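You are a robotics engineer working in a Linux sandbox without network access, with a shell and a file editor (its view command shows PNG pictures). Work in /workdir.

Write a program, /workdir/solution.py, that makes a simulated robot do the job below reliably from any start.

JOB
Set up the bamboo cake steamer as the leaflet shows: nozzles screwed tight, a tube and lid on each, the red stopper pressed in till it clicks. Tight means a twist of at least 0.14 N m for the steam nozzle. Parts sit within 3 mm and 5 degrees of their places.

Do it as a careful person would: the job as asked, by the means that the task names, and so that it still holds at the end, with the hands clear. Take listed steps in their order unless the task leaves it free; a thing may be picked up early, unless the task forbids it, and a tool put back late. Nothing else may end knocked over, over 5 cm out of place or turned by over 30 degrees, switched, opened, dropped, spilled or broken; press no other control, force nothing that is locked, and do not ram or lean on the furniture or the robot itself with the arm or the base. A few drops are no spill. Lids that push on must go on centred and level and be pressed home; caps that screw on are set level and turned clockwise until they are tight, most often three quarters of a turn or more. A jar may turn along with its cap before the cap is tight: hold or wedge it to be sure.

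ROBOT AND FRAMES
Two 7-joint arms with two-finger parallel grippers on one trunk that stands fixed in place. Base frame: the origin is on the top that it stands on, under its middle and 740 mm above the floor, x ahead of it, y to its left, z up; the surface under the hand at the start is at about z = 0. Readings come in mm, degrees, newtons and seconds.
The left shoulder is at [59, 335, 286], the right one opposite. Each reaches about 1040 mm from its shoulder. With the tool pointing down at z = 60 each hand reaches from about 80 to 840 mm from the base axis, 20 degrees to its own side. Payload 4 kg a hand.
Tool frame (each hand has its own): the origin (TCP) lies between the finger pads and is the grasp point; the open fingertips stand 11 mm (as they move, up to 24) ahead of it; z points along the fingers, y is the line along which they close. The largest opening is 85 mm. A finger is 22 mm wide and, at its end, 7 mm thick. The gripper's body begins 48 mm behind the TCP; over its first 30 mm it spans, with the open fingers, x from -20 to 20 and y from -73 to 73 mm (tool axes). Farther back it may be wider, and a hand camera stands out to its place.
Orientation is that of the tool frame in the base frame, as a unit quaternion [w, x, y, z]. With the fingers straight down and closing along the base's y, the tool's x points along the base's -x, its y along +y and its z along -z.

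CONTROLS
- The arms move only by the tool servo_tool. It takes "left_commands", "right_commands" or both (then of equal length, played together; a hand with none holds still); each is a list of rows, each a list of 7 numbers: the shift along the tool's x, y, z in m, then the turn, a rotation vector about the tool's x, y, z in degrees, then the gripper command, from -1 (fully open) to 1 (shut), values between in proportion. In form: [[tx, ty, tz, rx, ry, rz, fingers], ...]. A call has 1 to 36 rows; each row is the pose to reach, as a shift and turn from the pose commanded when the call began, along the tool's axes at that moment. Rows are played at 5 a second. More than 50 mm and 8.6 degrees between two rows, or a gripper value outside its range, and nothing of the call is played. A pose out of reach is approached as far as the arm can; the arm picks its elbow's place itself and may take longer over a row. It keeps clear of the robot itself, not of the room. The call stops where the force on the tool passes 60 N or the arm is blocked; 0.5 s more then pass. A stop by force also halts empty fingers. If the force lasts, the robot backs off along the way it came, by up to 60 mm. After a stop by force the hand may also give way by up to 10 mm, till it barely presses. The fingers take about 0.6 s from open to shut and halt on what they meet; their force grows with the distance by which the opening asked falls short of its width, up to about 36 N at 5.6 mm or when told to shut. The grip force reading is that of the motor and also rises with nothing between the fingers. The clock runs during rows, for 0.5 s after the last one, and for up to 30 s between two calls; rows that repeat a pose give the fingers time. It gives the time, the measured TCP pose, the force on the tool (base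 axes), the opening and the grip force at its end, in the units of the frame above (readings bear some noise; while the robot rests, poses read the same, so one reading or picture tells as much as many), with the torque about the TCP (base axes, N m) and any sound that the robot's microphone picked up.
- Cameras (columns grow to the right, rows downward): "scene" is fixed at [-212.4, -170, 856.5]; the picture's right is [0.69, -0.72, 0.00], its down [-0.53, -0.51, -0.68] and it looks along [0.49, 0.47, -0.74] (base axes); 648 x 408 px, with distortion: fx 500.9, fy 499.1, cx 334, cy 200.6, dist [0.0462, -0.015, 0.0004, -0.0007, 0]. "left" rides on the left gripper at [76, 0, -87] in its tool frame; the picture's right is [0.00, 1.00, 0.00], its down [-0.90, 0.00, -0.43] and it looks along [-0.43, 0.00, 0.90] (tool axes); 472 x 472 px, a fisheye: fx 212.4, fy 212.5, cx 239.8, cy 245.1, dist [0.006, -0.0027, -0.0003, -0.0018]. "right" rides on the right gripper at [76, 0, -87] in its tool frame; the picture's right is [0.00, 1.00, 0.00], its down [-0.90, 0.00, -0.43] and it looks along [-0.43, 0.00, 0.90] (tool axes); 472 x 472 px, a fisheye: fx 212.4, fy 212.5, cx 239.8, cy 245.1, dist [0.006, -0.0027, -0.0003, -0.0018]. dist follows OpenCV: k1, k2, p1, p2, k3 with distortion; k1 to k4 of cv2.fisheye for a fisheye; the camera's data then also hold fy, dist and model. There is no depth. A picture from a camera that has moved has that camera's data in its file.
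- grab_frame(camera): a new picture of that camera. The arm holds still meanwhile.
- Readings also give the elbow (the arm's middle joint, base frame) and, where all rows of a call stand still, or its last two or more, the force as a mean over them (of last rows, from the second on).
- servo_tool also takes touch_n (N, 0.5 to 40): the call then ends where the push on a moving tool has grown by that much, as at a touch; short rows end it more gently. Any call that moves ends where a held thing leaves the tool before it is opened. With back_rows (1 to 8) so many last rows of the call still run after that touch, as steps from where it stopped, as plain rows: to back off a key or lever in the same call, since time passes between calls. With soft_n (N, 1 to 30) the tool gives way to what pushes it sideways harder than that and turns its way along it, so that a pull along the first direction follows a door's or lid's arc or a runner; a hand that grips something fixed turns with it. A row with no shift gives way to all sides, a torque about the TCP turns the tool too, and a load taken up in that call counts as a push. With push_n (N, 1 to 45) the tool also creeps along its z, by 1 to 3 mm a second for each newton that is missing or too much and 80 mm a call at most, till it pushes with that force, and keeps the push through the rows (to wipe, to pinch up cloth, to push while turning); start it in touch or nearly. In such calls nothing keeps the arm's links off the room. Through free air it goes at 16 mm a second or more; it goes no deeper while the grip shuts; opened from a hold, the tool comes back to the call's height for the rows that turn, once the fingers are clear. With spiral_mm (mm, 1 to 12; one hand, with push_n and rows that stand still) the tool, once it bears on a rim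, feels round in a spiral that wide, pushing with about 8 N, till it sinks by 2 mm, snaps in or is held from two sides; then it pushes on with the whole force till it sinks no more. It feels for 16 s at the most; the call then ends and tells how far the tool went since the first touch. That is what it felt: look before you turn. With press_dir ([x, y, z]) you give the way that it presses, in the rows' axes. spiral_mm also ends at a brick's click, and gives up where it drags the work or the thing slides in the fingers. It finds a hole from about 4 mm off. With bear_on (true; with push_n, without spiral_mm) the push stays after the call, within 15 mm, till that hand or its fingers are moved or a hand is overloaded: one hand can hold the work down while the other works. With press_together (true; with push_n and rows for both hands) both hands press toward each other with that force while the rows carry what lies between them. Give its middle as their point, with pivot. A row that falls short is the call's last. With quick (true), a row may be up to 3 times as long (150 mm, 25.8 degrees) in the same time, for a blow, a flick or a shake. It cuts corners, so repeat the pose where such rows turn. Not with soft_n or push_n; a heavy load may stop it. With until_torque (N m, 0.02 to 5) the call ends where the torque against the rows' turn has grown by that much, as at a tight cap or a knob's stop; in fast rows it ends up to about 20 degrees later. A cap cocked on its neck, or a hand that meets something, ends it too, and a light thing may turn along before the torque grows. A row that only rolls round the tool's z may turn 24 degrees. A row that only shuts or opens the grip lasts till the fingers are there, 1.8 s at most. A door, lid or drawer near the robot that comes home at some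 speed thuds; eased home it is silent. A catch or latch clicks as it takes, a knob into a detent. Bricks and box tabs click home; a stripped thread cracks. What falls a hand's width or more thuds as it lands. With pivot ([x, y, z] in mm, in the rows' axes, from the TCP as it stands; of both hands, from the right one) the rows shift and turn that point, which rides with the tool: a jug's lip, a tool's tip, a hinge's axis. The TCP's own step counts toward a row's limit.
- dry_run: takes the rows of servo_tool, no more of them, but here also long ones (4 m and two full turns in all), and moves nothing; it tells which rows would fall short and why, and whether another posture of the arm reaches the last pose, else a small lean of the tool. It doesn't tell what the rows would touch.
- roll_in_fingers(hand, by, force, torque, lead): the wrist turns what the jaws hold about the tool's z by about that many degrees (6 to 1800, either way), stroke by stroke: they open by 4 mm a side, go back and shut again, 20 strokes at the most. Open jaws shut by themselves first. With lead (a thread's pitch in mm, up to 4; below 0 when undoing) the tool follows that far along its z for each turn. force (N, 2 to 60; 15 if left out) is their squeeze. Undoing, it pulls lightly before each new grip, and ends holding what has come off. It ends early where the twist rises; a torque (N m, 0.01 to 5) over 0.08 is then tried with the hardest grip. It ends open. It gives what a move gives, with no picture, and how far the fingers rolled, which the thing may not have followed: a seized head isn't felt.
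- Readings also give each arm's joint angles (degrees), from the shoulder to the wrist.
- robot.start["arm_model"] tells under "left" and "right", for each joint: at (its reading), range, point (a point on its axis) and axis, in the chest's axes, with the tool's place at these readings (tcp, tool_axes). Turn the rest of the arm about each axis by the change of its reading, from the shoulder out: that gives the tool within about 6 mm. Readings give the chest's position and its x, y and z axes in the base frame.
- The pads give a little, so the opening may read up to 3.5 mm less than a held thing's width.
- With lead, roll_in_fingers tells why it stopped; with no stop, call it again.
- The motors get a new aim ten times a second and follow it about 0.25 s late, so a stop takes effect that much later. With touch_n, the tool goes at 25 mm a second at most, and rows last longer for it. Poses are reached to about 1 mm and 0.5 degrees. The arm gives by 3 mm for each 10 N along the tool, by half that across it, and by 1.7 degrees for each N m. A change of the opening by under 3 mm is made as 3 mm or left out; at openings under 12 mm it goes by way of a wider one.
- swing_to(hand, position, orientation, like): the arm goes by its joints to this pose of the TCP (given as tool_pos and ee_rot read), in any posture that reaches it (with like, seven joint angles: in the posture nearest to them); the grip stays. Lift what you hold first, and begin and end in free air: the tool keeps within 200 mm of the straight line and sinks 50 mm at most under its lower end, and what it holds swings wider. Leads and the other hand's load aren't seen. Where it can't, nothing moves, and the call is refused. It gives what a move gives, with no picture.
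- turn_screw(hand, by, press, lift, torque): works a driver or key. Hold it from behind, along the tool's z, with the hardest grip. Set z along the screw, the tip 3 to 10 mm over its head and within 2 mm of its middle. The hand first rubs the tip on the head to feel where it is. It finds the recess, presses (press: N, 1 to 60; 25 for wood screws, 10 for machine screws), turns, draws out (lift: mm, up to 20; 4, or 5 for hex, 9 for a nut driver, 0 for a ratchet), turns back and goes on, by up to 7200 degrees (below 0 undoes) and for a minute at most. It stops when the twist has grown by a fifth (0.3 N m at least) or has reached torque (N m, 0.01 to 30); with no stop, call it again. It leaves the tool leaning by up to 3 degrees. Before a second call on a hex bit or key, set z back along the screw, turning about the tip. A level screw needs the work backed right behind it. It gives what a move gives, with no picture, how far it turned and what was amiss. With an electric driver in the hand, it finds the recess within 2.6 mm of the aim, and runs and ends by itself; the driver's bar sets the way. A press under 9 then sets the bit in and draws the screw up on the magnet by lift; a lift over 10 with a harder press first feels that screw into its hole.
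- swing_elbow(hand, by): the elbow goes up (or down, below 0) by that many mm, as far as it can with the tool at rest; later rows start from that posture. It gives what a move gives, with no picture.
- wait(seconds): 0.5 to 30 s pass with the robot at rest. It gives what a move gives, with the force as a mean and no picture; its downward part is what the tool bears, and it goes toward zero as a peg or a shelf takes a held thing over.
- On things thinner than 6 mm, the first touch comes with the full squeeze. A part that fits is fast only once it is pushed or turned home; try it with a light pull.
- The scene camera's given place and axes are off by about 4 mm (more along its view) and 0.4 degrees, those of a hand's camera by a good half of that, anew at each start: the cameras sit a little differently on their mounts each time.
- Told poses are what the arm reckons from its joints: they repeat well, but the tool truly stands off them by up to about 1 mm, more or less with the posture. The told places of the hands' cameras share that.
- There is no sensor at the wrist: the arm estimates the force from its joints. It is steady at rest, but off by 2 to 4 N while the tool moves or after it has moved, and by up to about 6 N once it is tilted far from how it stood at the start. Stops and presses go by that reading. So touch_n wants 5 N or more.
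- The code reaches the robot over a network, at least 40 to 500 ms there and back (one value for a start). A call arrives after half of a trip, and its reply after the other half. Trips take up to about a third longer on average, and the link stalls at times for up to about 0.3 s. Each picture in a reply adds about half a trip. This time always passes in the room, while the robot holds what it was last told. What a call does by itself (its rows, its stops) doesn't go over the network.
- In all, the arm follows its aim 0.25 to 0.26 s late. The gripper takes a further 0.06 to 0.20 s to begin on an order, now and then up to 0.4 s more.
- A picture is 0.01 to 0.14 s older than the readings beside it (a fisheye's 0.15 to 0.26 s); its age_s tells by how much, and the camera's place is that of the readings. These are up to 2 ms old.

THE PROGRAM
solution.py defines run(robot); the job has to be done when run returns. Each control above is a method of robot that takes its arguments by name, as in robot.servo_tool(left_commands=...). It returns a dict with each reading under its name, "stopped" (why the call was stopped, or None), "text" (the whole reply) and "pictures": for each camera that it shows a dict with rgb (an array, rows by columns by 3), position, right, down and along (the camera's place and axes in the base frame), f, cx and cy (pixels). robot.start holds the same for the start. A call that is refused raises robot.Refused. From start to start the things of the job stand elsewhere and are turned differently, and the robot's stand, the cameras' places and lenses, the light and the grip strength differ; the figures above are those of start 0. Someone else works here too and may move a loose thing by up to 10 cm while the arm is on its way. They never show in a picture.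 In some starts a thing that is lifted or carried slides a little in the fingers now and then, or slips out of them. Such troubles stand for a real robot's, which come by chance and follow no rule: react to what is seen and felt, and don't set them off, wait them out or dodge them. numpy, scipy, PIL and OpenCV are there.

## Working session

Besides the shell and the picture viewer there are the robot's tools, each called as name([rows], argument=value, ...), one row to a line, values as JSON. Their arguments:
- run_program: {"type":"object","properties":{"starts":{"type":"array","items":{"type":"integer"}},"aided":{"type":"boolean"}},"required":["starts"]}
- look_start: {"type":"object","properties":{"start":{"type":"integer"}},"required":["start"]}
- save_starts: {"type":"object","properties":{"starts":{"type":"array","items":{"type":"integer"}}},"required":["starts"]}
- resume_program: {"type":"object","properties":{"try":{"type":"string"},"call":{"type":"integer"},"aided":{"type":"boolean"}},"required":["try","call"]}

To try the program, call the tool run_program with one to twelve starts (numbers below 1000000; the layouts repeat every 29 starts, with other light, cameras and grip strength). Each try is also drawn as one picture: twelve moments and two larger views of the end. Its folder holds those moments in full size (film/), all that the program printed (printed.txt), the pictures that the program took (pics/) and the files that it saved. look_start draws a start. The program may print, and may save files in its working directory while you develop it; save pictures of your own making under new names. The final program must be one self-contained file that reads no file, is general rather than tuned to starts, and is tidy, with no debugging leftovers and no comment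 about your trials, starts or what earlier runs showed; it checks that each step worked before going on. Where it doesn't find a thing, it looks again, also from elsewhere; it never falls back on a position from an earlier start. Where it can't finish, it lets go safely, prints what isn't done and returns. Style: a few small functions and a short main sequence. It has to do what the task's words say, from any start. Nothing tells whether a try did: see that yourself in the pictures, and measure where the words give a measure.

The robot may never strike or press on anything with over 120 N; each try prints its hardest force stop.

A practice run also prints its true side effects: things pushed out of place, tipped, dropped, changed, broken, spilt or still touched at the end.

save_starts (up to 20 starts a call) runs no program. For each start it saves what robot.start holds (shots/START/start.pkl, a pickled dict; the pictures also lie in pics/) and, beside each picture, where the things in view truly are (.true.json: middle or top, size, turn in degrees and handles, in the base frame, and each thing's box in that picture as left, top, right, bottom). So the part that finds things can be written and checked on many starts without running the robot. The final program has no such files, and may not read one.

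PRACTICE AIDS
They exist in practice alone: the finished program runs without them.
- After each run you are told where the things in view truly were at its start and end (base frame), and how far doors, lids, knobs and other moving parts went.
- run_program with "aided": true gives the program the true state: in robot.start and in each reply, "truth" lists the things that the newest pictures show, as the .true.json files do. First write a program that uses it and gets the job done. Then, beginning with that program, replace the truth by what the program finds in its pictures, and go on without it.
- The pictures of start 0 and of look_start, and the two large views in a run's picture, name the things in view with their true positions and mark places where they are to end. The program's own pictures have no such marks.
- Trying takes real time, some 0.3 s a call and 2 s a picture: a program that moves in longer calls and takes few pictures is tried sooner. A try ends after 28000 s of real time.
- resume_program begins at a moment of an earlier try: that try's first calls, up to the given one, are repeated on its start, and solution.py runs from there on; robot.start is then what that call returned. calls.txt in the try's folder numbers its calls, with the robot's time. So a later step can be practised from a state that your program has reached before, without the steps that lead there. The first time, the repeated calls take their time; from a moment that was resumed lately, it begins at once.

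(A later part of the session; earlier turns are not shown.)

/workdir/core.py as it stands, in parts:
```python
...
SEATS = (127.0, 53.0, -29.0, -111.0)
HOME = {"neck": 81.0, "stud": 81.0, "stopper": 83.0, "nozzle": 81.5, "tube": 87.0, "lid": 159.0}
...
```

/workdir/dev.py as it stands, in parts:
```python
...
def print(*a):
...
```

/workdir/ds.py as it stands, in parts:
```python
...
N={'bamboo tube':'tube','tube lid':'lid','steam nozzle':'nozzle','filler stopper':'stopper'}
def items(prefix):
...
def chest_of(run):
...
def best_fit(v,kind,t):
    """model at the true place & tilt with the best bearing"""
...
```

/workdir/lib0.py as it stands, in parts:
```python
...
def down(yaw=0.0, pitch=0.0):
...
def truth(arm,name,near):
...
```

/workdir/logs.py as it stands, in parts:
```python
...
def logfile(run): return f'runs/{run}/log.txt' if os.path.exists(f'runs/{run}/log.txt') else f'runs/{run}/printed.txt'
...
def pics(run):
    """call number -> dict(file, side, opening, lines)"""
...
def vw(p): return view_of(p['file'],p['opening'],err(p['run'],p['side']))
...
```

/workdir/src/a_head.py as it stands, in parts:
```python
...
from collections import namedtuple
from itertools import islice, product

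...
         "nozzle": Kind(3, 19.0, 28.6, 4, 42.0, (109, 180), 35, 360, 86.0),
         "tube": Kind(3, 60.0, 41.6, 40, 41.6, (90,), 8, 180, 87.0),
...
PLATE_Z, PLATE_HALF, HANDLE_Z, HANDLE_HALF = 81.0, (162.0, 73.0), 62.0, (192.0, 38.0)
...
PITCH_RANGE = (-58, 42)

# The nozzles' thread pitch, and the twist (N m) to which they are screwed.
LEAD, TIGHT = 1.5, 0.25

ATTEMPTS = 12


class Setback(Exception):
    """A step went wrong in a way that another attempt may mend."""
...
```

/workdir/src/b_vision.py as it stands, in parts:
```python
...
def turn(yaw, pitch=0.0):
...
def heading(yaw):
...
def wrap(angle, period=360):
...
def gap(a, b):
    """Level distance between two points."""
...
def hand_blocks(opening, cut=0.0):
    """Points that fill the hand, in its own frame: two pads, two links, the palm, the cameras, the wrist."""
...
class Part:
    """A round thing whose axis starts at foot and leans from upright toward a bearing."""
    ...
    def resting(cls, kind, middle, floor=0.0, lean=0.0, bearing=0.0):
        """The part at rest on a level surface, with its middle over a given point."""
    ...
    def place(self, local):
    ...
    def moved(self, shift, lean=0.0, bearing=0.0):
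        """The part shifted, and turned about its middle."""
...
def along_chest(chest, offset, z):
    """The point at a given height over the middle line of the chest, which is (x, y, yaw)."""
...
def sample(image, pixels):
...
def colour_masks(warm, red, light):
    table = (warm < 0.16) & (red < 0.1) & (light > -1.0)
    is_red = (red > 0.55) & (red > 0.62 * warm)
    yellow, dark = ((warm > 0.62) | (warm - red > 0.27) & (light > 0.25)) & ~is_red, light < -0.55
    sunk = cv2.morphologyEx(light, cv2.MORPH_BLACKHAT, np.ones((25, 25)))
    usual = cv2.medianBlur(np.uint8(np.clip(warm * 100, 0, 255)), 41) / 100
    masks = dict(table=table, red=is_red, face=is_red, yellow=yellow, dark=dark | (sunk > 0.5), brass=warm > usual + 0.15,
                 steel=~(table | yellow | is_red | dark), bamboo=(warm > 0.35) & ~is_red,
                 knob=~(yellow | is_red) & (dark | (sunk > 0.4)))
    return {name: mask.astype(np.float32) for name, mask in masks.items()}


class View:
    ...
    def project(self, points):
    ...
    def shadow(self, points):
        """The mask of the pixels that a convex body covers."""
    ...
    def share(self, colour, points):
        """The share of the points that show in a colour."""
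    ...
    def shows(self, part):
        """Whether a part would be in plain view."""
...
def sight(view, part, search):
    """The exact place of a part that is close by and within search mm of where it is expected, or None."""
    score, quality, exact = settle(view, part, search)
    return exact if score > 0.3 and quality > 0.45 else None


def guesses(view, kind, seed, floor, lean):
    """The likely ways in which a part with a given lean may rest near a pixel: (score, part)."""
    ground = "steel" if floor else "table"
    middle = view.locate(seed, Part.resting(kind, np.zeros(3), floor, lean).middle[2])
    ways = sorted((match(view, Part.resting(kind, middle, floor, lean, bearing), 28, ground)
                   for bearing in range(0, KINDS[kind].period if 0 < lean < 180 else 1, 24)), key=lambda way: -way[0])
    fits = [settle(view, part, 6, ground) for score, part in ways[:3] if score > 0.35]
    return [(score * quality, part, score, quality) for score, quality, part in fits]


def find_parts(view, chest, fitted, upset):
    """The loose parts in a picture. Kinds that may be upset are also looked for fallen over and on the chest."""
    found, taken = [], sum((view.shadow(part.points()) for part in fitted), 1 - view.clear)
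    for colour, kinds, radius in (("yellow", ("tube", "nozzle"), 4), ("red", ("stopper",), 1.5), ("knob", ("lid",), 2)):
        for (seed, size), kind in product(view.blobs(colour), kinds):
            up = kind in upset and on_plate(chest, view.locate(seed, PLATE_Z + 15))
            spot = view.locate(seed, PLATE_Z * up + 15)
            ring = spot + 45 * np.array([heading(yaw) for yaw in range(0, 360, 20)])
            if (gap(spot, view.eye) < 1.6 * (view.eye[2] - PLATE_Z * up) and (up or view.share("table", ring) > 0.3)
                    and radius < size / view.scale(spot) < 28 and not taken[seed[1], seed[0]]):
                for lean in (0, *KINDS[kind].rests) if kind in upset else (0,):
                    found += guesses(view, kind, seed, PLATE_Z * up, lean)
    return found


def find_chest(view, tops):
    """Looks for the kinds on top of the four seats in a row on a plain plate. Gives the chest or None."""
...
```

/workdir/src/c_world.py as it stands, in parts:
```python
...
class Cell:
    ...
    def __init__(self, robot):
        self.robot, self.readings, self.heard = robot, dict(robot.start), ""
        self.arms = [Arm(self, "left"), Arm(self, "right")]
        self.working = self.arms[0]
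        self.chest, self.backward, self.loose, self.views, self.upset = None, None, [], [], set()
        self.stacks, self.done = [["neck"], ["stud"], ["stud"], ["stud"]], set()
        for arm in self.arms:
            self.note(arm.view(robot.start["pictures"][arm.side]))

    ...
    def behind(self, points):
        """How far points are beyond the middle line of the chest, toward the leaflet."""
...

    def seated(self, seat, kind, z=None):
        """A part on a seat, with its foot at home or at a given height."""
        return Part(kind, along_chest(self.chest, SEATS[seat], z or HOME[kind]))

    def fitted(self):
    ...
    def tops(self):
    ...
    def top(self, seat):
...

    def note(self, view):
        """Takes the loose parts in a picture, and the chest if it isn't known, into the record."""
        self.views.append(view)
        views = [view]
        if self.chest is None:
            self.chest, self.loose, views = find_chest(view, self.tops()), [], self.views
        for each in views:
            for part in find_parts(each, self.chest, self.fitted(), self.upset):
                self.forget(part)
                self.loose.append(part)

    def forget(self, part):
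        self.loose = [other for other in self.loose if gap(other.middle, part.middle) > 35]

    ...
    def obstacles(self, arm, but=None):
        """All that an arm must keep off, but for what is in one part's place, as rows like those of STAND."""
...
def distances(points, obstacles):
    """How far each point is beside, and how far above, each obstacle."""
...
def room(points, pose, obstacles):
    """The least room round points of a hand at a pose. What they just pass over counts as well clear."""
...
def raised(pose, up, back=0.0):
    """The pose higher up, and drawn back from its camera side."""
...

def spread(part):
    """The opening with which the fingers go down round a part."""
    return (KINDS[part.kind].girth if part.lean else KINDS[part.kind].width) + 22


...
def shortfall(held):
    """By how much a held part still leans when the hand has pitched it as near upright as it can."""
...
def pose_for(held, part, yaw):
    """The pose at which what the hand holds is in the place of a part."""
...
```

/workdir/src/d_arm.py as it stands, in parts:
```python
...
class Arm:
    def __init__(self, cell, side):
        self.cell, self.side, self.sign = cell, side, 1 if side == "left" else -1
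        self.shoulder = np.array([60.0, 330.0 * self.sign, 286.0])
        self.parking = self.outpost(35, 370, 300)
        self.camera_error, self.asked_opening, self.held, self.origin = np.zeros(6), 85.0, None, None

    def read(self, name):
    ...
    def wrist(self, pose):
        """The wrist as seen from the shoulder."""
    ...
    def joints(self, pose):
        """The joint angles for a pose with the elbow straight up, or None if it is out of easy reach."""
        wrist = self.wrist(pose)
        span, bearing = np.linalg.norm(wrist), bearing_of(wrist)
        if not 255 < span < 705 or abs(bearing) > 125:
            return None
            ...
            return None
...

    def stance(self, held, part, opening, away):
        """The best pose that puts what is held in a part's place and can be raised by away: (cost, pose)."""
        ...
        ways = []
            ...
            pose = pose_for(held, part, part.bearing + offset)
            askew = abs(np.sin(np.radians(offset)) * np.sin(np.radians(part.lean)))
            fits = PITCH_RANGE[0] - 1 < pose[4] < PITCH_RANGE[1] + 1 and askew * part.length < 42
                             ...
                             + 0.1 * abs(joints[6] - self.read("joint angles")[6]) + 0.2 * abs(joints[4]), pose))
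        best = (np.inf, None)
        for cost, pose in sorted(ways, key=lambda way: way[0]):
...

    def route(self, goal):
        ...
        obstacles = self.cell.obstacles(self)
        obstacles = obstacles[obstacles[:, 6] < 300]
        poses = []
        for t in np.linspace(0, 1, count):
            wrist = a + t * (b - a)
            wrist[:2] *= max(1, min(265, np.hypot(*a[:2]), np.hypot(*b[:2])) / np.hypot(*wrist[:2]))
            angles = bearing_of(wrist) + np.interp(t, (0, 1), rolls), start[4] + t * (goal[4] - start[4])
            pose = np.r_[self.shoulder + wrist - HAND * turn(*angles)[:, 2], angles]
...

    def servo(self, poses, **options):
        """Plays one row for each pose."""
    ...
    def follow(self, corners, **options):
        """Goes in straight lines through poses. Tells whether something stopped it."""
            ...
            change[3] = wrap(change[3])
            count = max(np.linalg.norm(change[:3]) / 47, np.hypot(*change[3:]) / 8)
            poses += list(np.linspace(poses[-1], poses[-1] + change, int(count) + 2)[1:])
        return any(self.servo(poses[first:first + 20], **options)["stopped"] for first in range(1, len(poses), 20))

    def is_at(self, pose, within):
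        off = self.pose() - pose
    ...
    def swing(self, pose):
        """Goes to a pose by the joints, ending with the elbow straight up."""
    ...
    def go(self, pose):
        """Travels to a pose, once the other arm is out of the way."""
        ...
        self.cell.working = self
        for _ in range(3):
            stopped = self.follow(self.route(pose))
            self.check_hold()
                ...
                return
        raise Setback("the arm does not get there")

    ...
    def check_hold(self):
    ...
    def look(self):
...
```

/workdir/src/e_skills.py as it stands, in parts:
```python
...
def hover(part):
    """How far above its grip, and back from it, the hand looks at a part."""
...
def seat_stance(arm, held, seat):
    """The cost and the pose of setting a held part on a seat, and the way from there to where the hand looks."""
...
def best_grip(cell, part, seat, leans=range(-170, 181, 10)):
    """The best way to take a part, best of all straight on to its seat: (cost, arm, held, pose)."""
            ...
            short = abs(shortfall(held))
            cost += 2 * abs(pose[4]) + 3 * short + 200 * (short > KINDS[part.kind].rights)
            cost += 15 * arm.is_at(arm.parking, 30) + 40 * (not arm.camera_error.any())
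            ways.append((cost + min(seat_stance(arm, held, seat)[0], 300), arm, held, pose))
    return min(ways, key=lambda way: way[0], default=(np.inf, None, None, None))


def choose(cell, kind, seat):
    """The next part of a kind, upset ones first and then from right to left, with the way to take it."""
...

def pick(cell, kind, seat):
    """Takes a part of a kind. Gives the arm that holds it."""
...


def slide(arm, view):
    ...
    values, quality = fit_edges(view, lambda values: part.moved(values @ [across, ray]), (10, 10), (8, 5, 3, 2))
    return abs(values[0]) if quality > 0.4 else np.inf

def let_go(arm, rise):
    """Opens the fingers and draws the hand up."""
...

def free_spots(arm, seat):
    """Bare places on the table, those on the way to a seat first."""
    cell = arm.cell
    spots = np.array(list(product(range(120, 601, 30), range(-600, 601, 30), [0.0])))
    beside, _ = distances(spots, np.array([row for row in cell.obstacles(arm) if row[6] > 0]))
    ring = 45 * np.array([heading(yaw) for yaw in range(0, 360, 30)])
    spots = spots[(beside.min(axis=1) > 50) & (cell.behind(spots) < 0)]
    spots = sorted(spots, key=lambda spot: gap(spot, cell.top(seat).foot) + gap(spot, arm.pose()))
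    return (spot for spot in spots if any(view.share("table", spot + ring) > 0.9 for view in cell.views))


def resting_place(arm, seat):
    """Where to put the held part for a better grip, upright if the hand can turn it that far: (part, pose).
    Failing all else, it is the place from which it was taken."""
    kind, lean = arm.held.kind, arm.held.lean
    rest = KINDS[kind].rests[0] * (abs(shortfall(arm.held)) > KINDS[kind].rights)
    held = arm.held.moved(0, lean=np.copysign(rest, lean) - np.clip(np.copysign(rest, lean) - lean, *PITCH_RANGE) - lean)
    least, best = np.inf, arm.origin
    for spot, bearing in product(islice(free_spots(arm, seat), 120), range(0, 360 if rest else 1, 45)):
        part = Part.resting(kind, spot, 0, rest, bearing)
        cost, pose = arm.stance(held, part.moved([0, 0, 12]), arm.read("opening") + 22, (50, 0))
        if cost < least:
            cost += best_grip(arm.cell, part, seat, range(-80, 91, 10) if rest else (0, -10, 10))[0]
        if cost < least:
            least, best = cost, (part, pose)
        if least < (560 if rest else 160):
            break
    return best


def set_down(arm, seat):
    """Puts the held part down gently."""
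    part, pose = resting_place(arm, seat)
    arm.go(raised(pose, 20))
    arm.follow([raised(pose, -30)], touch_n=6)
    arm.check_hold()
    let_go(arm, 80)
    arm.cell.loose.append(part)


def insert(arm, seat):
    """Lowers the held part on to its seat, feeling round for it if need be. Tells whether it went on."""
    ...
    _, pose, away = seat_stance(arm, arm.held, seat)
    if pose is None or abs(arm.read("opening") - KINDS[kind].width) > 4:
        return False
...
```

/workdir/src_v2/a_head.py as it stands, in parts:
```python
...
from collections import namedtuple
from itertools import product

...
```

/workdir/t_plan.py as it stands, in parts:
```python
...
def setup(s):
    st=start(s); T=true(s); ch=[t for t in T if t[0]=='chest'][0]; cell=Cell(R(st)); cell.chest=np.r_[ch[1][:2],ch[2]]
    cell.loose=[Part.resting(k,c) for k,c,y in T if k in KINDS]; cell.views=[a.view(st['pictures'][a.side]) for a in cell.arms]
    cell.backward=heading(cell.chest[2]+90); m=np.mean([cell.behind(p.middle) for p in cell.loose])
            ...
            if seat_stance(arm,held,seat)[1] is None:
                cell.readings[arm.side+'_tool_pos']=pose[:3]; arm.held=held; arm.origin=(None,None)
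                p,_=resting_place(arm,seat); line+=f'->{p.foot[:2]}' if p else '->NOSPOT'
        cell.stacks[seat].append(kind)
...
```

```bash
cd /workdir && python3 - <<'E'
def sub(f,a,b):
    s=open(f).read(); assert s.count(a)==1,(f,a,s.count(a)); open(f,'w').write(s.replace(a,b))
def between(f,a,b,new):
    s=open(f).read(); i=s.index(a); j=s.index(b,i) if b else len(s); open(f,'w').write(s[:i]+new+s[j:])
A,B,C,D,E=['src/'+n for n in ('a_head.py','b_vision.py','c_world.py','d_arm.py','e_skills.py')]
sub(B,'red=is_red, face=is_red,','red=is_red,')
sub(B,'score > 0.3 and quality > 0.45','score > 0.3 and quality > 0.35')
sub(B,'[(score * quality, part, score, quality) for','[(score * quality - 0.1 * (lean == 180), part) for')
sub(B,'''def find_parts(view, chest, fitted, upset):
    """The loose parts in a picture. Kinds that may be upset are also looked for fallen over and on the chest."""
    found, taken = [], sum((view.shadow(part.points()) for part in fitted), 1 - view.clear)
''','''def candidates(view, chest, upset, taken):
    """Scored guesses at the blobs not yet taken. Kinds that may be upset are also tried fallen and on the chest."""
''')
sub(B,'''                    found += guesses(view, kind, seed, PLATE_Z * up, lean)
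    return found
''','''                    yield from guesses(view, kind, seed, PLATE_Z * up, lean)


def find_parts(view, cell):
    """The loose parts in a picture. Where it is a near thing, a part is taken to rest as it did before."""
    def merit(guess):
        score, part = guess
        return score + 0.05 * any(known.lean == part.lean and gap(known.middle, part.middle) < 15 for known in cell.loose)

    parts, taken = [], sum((view.shadow(part.points()) for part in cell.fitted()), 1 - view.clear)
    for score, part in sorted(candidates(view, cell.chest, cell.upset, taken), key=merit, reverse=True):
        area = view.shadow(part.points())
        if score > FOUND and np.count_nonzero(area * taken) < 0.3 * area.sum():
            parts.append(part)
            taken += area
    return parts
''')
sub(A,'ATTEMPTS = 12','ATTEMPTS = 12\nFOUND = 0.42')
sub(A,'''# The nozzles' thread''','''# Places on the table where a part might be put down.
SPOTS = np.array(list(product(range(120, 601, 30), range(-600, 601, 30), [0.0])))

# The nozzles' thread''')
sub(C,'''        self.stacks, self.done =''','''        self.bare = np.zeros(len(SPOTS), bool)
        self.stacks, self.done =''')
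between(C,'    def note(self, view):','    def forget','''    def note(self, view):
        """Takes what a picture shows into the record: the chest, if it isn't known, loose parts and bare table."""
        views = [view]
        if self.chest is None:
            self.views.append(view)
            self.chest, self.loose, views = find_chest(view, self.tops()), [], self.views
        for each in views:
            for part in find_parts(each, self):
                self.forget(part)
                self.loose.append(part)
        self.bare |= sample(view.masks["table"] * view.clear, view.project(SPOTS[:, None] + RING)).mean(axis=1) > 0.9

''')
sub(B,'''            ring = spot + 45 * np.array([heading(yaw) for yaw in range(0, 360, 20)])
''','')
sub(B,'view.share("table", ring) > 0.3','view.share("table", spot + RING) > 0.3')
sub(A,'''[0.0])))
''','''[0.0])))
RING = np.array([(45 * np.cos(angle), 45 * np.sin(angle), 0) for angle in np.radians(range(0, 360, 20))])
''')
sub(A,'where a part might be put down.','where a part might be put down, and points round such a place.')
sub(C,'''def spread(part):''','''def swerve(part, yaw):
    """By how much a lying part is turned from a bearing."""
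    return wrap(part.bearing - yaw, 180) if 0 < part.lean < 180 else 0.0


def spread(part):''')

sub(D,'''        if not 255 < span < 705 or abs(bearing) > 125:''','''        if not 255 < span < 705 or not -88 < self.sign * bearing < 125 or gap(wrist, self.across) < 140:''')
sub(D,'''        self.parking =''','''        self.across = np.array([0.0, -660.0 * self.sign, 0.0])
        self.parking =''')
between(D,'            askew = abs(','        best = (np.inf, None)','''            askew = abs(swerve(part, pose[3]))
            fits = PITCH_RANGE[0] - 1 < pose[4] < PITCH_RANGE[1] + 1 and (askew < 40 or part.length < 40)
            joints = self.joints(pose) if fits else None
            if joints is not None:
                ways.append((self.strain(pose, joints) + 5 * askew + 250 * (askew > 20), pose))
''')
sub(D,'''    def stance(''','''    def strain(self, pose, joints):
        """How awkward a pose is: far rolled or twisted, stretched out, or close to the other arm."""
        _, _, _, elbow, twist, _, roll = np.abs(joints)
        return (0.1 * abs(joints[6] - self.read("joint angles")[6]) + 0.3 * max(roll - 100, 0) + 0.3 * twist
                + 0.5 * max(55 - elbow, 0) + 0.5 * max(260 - gap(self.wrist(pose), self.across), 0))

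    def stance(''')
sub(D,'''            wrist[:2] *= max(1, min(265, np.hypot(*a[:2]), np.hypot(*b[:2])) / np.hypot(*wrist[:2]))
''','''            for shoulder in np.zeros(3), self.across:
                keep = min(265, gap(a, shoulder), gap(b, shoulder))
                wrist[:2] += (wrist - shoulder)[:2] * max(keep / gap(wrist, shoulder) - 1, 0)
''')
sub(D,'''        obstacles = obstacles[obstacles[:, 6] < 300]
''','''        obstacles = np.array([*obstacles[obstacles[:, 6] < 300], *self.cell.leaflet()])
''')
sub(C,'''    def seated(''','''    def leaflet(self):
        """The stretch behind the chest in which the leaflet stands, as a list of obstacles."""
        return [] if self.backward is None else [(*(self.chest + 290 * self.backward), 300, 120, 0, 265)]

    def seated(''')
sub(D,'''        return any(self.servo(poses[first:first + 20], **options)["stopped"] for first in range(1, len(poses), 20))
''','''        return any(self.servo(poses[first:first + 20], **options)["stopped"]
                   for first in range(1, len(poses), 20) if self.is_at(poses[first - 1], 15))
''')
sub(D,'count = max(np.linalg.norm(change[:3]) / 47, np.hypot(*change[3:]) / 8)','count = max(np.linalg.norm(change[:3]) / 45, np.hypot(*change[3:]) / 7.6)')
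sub(D,'self.is_at(poses[first - 1], 15)','self.is_at(poses[first - 1], 5)')
sub(D,'''        raise Setback("the arm does not get there")''','''        self.follow([raised(self.pose(), max(340 - self.pose()[2], 0))])
        self.swing(raised(self.parking, 40))
        raise Setback("the arm does not get there")''')

sub(E,'''            ways.append((cost + min(seat_stance(arm, held, seat)[0], 300), arm, held, pose))''','''            ways.append((cost + (300 if part.lean else min(seat_stance(arm, held, seat)[0], 300)), arm, held, pose))''')
sub(E,'2 * abs(pose[4]) + 3 * short','2 * abs(pose[4]) + 4 * short')
between(E,'    for _ in range(3):\n        part, arm, held, pose = choose','def pick','''    for last in (False, False, True):
        part, arm, held, pose = choose(cell, kind, seat)
        arm.asked_opening = spread(part)
        arm.go(raised(pose, *hover(part)))
        view = arm.look()
        cell.note(view)
        near = next((other for other in cell.loose if gap(other.middle, part.middle) < 35), part)
        exact = sight(view, part if last else near, 12)
        cell.forget(part)
        cell.loose += [exact] if exact else []
        if exact and (exact.kind, exact.lean) == (kind, part.lean) and gap(exact.middle, part.middle) < 20:
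            turned = wrap(exact.bearing - part.bearing, KINDS[kind].period) * (0 < part.lean < 180)
            pose = pose_for(held, exact, pose[3] + turned)
            hand = np.vstack(hand_blocks(spread(part), cut=10))
            if abs(turned) < 30 and room(hand, pose, cell.obstacles(arm, exact)) > 2:
                return exact, arm, held, pose
        cell.upset.add(kind)
    raise Setback(f"the {kind} is not as it was seen")


''')
sub(E,'quality > 0.4 else np.inf','quality > 0.35 else np.inf')
between(E,'def free_spots','def insert','''def free_spots(arm, seat):
    """Bare places on the table, those on the way to a seat first."""
    cell = arm.cell
    beside, _ = distances(SPOTS, np.array([row for row in cell.obstacles(arm) if row[6] > 0]))
    spots = SPOTS[cell.bare & (beside.min(axis=1) > 50) & (cell.behind(SPOTS) < 0)]
    return sorted(spots, key=lambda spot: gap(spot, cell.top(seat).foot) + gap(spot, arm.pose()))


def resting_place(arm, seat):
    """Where to put the held part for a better grip, upright if the hand can turn it that far: (part, pose).
    Failing all else, it is the place from which it was taken."""
    held, kind, askew = arm.held, KINDS[arm.held.kind], swerve(arm.origin[0], arm.origin[1][3])
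    rest = kind.rests[0] if abs(shortfall(held)) > kind.rights or abs(askew) > 20 else 0
    wanted = np.copysign(rest, held.lean) - held.lean
    held = held.moved(0, lean=wanted - np.clip(wanted, *PITCH_RANGE))
    least, best = np.inf, arm.origin
    for spot, bearing in product(free_spots(arm, seat)[:150], range(0, 360 if rest else 1, 45)):
        part = Part.resting(held.kind, spot, 0, rest, bearing)
        cost, pose = arm.stance(held, part.moved([0, 0, 12]), arm.read("opening") + 22, (50, 0))
        part = part.moved(0, bearing=askew)
        if cost < min(least, 100):
            cost += best_grip(arm.cell, part, seat, range(-80, 91, 10) if rest else (0, -10, 10))[0]
            least, best = min((least, best), (cost, (part, pose)), key=lambda way: way[0])
        if least < (580 if rest else 160):
            break
    return best


def set_down(arm, seat):
    """Lowers the held part until it or a fingertip is on the table, and lets it go."""
    part, pose = resting_place(arm, seat)
    points = np.r_[arm.held.points(), hand_blocks(arm.read("opening"))[0]] @ turn(*pose[3:]).T
    pose[2] = part.points()[:, 2].min() - points[:, 2].min() - 0.5
    arm.go(raised(pose, 25))
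    arm.follow([pose], touch_n=6)
    arm.check_hold()
    let_go(arm, 80)
    arm.cell.loose.append(part)


''')
sub(E,'''    if pose is None or abs(arm.read''','''    if pose is None or arm.origin[0].lean or abs(arm.read''')
sub(A,'import islice, product','import product')
s=open('t_plan.py').read()
s=s.replace("; cell.views=[a.view(st['pictures'][a.side]) for a in cell.arms]","; cell.bare|=(SPOTS[:,0]<500)").replace("arm.origin=(None,None)","arm.origin=(part,pose)").replace("if p else","if p is not part else")
open('t_plan.py','w').write(s)
E
./build.sh; cat t_det.py; (timeout 500 python3 t_plan.py | cut -d']' -f2- | grep "NO\|?" )
```

```text
from core import *; from data import *; import time,sys
class R:
    Refused=KeyError
    def __init__(s,st): s.start=st
miss=fp=0; errs=[]
for s in range(29):
    st=start(s); T=true(s); seen=set(); ch=[t for t in T if t[0]=='chest'][0]; line=''; cell=Cell(R(st))
    for arm in cell.arms:
        t0=time.time(); v=arm.view(st['pictures'][arm.side]); c=find_chest(v,['neck']+['stud']*3); t1=time.time()
        line+=f' |{arm.side[0]} '+(f'{gap(c,ch[1]):.0f},{wrap(c[2]-ch[2]):.0f}' if c is not None else 'none')
        P=find_parts(v,np.r_[ch[1][:2],ch[2]],[]); line+=f' t={t1-t0:.1f},{time.time()-t1:.1f}'
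        for p in P:
            m=[(gap(p.middle,t[1]),i) for i,t in enumerate(T) if t[0]==p.kind]; d,i=min(m)
            if d<20 and p.lean==0: seen.add(i); errs.append(d)
            else: fp+=1; line+=f' FP({p.kind},{p.middle.round()},{p.lean},d={d:.0f})'
    ms=[(t[0],*t[1][:2].astype(int).tolist()) for i,t in enumerate(T) if t[0] in KINDS and i not in seen]; miss+=len(ms)
    print(s,line,'MISS',ms)
print(miss,fp,np.percentile(errs,[50,90,100]))
```

```bash
cd /workdir && python3 - <<'E'
s=open('t_det.py').read()
s=s.replace("P=find_parts(v,np.r_[ch[1][:2],ch[2]],[])","cell.chest=np.r_[ch[1][:2],ch[2]]; P=find_parts(v,cell)").replace("print(s,line,'MISS',ms)","print(s,line) if 'FP' in line else 0")
s=s.replace("miss=fp=0","import core; core.FOUND=float(sys.argv[1]); miss=fp=0")
open('t_det.py','w').write(s)
E
(python3 t_det.py 0.42 & python3 t_det.py 0.34; wait) | cut -c1-200; cat > t18.py <<'E'
from ds import *
import types,sys
# how well are fallen parts found, picture by picture
for run,lo,hi in (('014_start62',450,560),('014_start50',375,440),('014_start68',405,440),('014_start62',40,130)):
    T=dict(map(json.loads,open(f'runs/{run}/truth.txt'))); ch=chest_of(run); out=[]
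    for n,p in pics(run).items():
        if not lo<=n<=hi: continue
        odd=[t for t in T[n] if t['name'] in N and t['tilt']>15 and t['centre'][2]<110 and t['centre'][0]<700 and (lo<100)==(t['name']=='filler stopper')]
        if not odd: continue
        t=odd[0]; v=vw(p); L=open(logfile(run)).read().split(f'#{n} pic')[0]
        fitted=[Part(kk,along_chest(ch,SEATS[s],HOME[kk])) for s,kk in enumerate(('neck','stud','stud','stud'))]
        for blk in L.split('== ')[1:]:
            if 'insert: True' in blk: kk,_,s=blk.split()[:3]; fitted.append(Part(kk,along_chest(ch,SEATS[int(s)],HOME[kk])))
        cell=types.SimpleNamespace(chest=ch,loose=[],upset={N[t['name']]},fitted=lambda:fitted)
        P=find_parts(v,cell); hit=[q for q in P if gap(q.middle,t['centre'])<25]
        fp=[q for q in P if not any(gap(q.middle,u['centre'])<25 for u in T[n] if u['name'] in N)]
        tp,s,q=best_fit(v,N[t['name']],t)
        out.append(f"#{n}:{hit[0].lean if hit else '-'}({s:.1f},{q:.1f},{'v' if v.shows(tp) else 'h'},{gap(v.eye,t['centre'])/(v.eye[2]-t['centre'][2]):.1f})"+' FP'*len(fp))
    print(run,t['name'],t['centre'],*out)
E
python3 t18.py
```

```text
8  |l 2,0 t=0.1,0.6 FP(nozzle,[110. -11.  14.],0.0,d=84) |r 4,0 t=0.1,0.5
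23 1 [ 3.47618441  6.83354831 12.9560817 ]
24 0 [ 3.47128988  6.72591528 12.18245392]
014_start62 bamboo tube [150.0, 348.0, 21.0] #450:-(0.7,0.7,v,0.9) #457:90.0(0.6,0.8,v,0.6) #461:-(0.6,0.8,v,1.1) #464:90.0(0.6,0.8,v,0.8) #467:-(0.7,0.0,h,1.6) #472:90.0(0.7,0.8,v,1.0) #475:90.0(0.6,0.8,v,0.9) #478:90.0(0.8,0.8,v,1.1) #481:-(0.7,0.0,h,1.4) #486:90.0(0.9,0.7,v,1.0) #491:-(0.0,0.0,h,2.6) #494:-(0.8,0.8,v,1.9) #497:-(0.2,0.7,h,0.9) #500:-(0.8,0.8,v,1.7) #505:-(0.0,0.0,h,2.9) #509:-(0.5,0.8,v,0.9) #512:-(0.6,0.8,v,0.6) #515:-(0.7,0.7,h,1.4) #520:90.0(0.7,0.8,v,1.0) #523:90.0(0.6,0.7,v,0.9) #526:90.0(0.8,0.8,v,1.0) #529:-(0.7,0.0,h,1.4) #534:90.0(0.9,0.7,v,1.0) #539:-(0.0,0.0,h,2.6) #542:-(0.8,0.8,v,1.9) #545:-(0.2,0.7,h,0.9) #548:-(0.7,0.8,v,1.7) #553:-(0.0,0.0,h,2.9) #557:-(0.6,0.8,v,0.9) #560:-(0.6,0.8,v,0.6)
014_start50 tube lid [349.0, -62.0, 96.0] #379:-(0.8,0.5,v,0.2) #383:-(0.1,0.2,v,2.4) #387:-(0.9,0.1,v,0.5) #392:-(0.2,0.3,v,2.7) #396:-(0.3,0.2,v,1.4) #400:-(0.0,0.3,h,1.1) #403:-(0.0,0.3,h,1.2) #406:-(0.0,0.2,h,1.2) #410:-(0.4,0.2,v,0.8) #413:-(0.5,0.3,h,1.1) #421:-(0.8,0.3,v,0.4) #424:-(0.4,0.5,v,0.6) #428:-(0.5,0.6,v,0.4) #432:-(0.3,0.3,v,2.1) #436:123.0(0.7,0.7,v,0.1)
014_start68 tube lid [92.0, -155.0, 15.0] #409:123.0(0.6,0.8,v,1.0) #412:123.0(0.6,0.8,v,0.9) #416:-(0.2,0.4,v,2.5) #422:-(0.0,0.0,h,1.4) #426:-(0.0,0.1,v,2.9) #430:-(0.2,0.4,v,1.9) #435:-(0.1,0.3,v,2.6) #440:-(0.3,0.9,v,1.4)
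014_start62 filler stopper [237.0, -9.0, 15.0] #45:0.0(0.5,0.7,v,0.1) #48:-(0.2,0.8,v,0.5) #51:-(0.3,0.8,v,0.7) #54:-(0.5,0.7,v,0.5) #60:-(0.0,0.0,h,1.7) #63:-(0.1,0.7,v,0.9) #66:0.0(0.4,0.6,v,0.1) #69:-(0.0,0.0,h,1.0) #74:-(0.5,0.0,h,2.0) #79:-(0.0,0.0,h,1.6) #82:-(0.2,0.6,v,0.9) #85:0.0(0.4,0.6,v,0.1) #88:-(-0.0,0.2,v,1.0) #93:-(-0.0,0.0,h,1.9) #97:-(0.2,0.8,v,0.5) #100:-(0.3,0.8,v,0.7) #103:-(0.5,0.7,v,0.5) #108:-(0.0,0.0,h,1.7) #111:-(0.2,0.8,v,0.9) #114:0.0(0.4,0.6,v,0.1) #117:-(-0.0,0.0,h,1.0) #122:-(0.5,0.0,h,1.9) #127:-(0.0,0.0,h,1.6) #130:-(0.2,0.6,v,0.9)
```

```bash
cd /workdir && ls && wc -l src/*.py && cat build.sh && cat src/a_head.py
```

```text
__pycache__
brief.py
build.sh
cand0.pkl
cand1.pkl
cls.py
core.py
data.py
dbg.py
dev.py
dev_drop.py
drop.py
ds.py
ev.py
kin.py
lib0.py
logs.py
m.py
mont.py
o.png
ov.py
pics
runs
shots
solution.py
src
src_v1
src_v2
start0
summ.py
t1.py
t10.py
t11.py
t12.py
t13.py
t14.py
t15.py
t16.py
t17.py
t18.py
t2.py
t3.py
t4.py
t5.py
t6.py
t7.py
t8.py
t9.py
t_det.py
t_plan.py
vis.py
   69 src/a_head.py
  335 src/b_vision.py
  135 src/c_world.py
  163 src/d_arm.py
  364 src/e_skills.py
 1066 total
#!/bin/bash
# build.sh [dev file]  -> solution.py
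cd /workdir; cat src/[a-z]_*.py > core.py; cp core.py solution.py; [ -n "$1" ] && cat $1 >> solution.py; python3 -m py_compile solution.py
"""Sets up the bamboo cake steamer in the leaflet's order: stopper, nozzles, tubes, lids.

Lengths are in mm and angles in degrees. A hand's own frame has x toward its camera, y along the closing
line and z toward the wrist. Its pose is [x, y, z, yaw, pitch]: yaw is the bearing of the camera side,
and pitch leans the hand about the closing line (above 0 with the camera side down).
"""
from collections import namedtuple
from itertools import product

import cv2
import numpy as np
from scipy.ndimage import map_coordinates, maximum_filter
from scipy.optimize import least_squares
from scipy.spatial.transform import Rotation

# Every part is round: a stack of bands (lower height, its radius, upper height, its radius, colour).
BANDS = {
    "stopper": [(0, 8, 3, 10.2, "dark"), (3, 10.2, 11.7, 10.2, "dark"), (11.7, 15.3, 26, 15.3, "red"),
                (26, 15.3, 29, 12.2, "red")],
    "nozzle": [(0, 20.5, 5, 20.5, "yellow"), (5, 13.7, 21, 13.7, "yellow"), (21, 13.7, 27, 10.5, "yellow")],
    "tube": [(-0.1, 14.8, -0.1, 14.8, "dark"), (0, 20.5, 80, 20.5, "bamboo"), (80.1, 14.8, 80.1, 14.8, "dark")],
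    "lid": [(0, 12, 9, 12, "steel"), (9, 22.5, 10.3, 22.5, "steel"), (10.3, 22.5, 16.5, 7.5, "steel"),
            (16.5, 7.5, 34, 7.5, "knob")],
    "stud": [(0, 5, 10, 5, "brass"), (10, 5, 12, 3.5, "brass")],
    "neck": [(11.5, 11, 11.5, 11, "dark")],
}

# For each loose kind: how many there are; the height and width of its grip when it stands, and when it has
# fallen; the other leans at which it can rest; the lean from which it rights itself; the turn after which
# it is alike end for end; and the height of its foot when it is just set on its seat.
Kind = namedtuple("Kind", "count grip width waist girth rests rights period set_on")
KINDS = {"stopper": Kind(1, 24.0, 31.7, 16, 31.7, (90, 62, 180), 12, 360, 84.0),
         "nozzle": Kind(3, 19.0, 28.6, 4, 42.0, (109, 180), 35, 360, 86.0),
         "tube": Kind(3, 60.0, 41.6, 40, 41.6, (90,), 8, 180, 87.0),
         "lid": Kind(3, 29.5, 16.4, 9, 45.0, (123, 180), 25, 360, 159.0)}

# The chest: its top plate, its seats along it (the filler neck, then three studs), the height of each
# thing's foot when it is home, and the colour and height of the blob by which each shows from afar.
PLATE_Z, PLATE_HALF, HANDLE_Z, HANDLE_HALF = 81.0, (162.0, 73.0), 62.0, (192.0, 38.0)
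SEATS = (127.0, 53.0, -29.0, -111.0)
HOME = {"neck": 81.0, "stud": 81.0, "stopper": 83.0, "nozzle": 81.5, "tube": 87.0, "lid": 159.0}
BLOBS = {"stud": ("brass", 87), "nozzle": ("yellow", 93), "tube": ("dark", 167), "lid": ("knob", 185)}

# The robot: upper arm, forearm, wrist to TCP, and its stand as (x, y, yaw, half length, half width, rim, top).
UPPER_ARM, FOREARM, HAND = 420.8, 314.4, 309.5
STAND = [(-13, 0, 0, 87, 25, 0, 105), (0, 0, 0, 0, 0, 50, 85), (-40, 0, 0, 40, 0, 25, 900)]
TO_TOOL = np.diag([1.0, -1.0, -1.0])

# How far a hand can pitch either way with its fingertips on the table.
PITCH_RANGE = (-58, 42)

# Places on the table where a part might be put down, and points round such a place.
SPOTS = np.array(list(product(range(120, 601, 30), range(-600, 601, 30), [0.0])))
RING = np.array([(45 * np.cos(angle), 45 * np.sin(angle), 0) for angle in np.radians(range(0, 360, 20))])

# The nozzles' thread pitch, and the twist (N m) to which they are screwed.
LEAD, TIGHT = 1.5, 0.25

ATTEMPTS = 12
FOUND = 0.42


class Setback(Exception):
    """A step went wrong in a way that another attempt may mend."""


class Unfinished(Exception):
    """The job cannot be taken further."""
```

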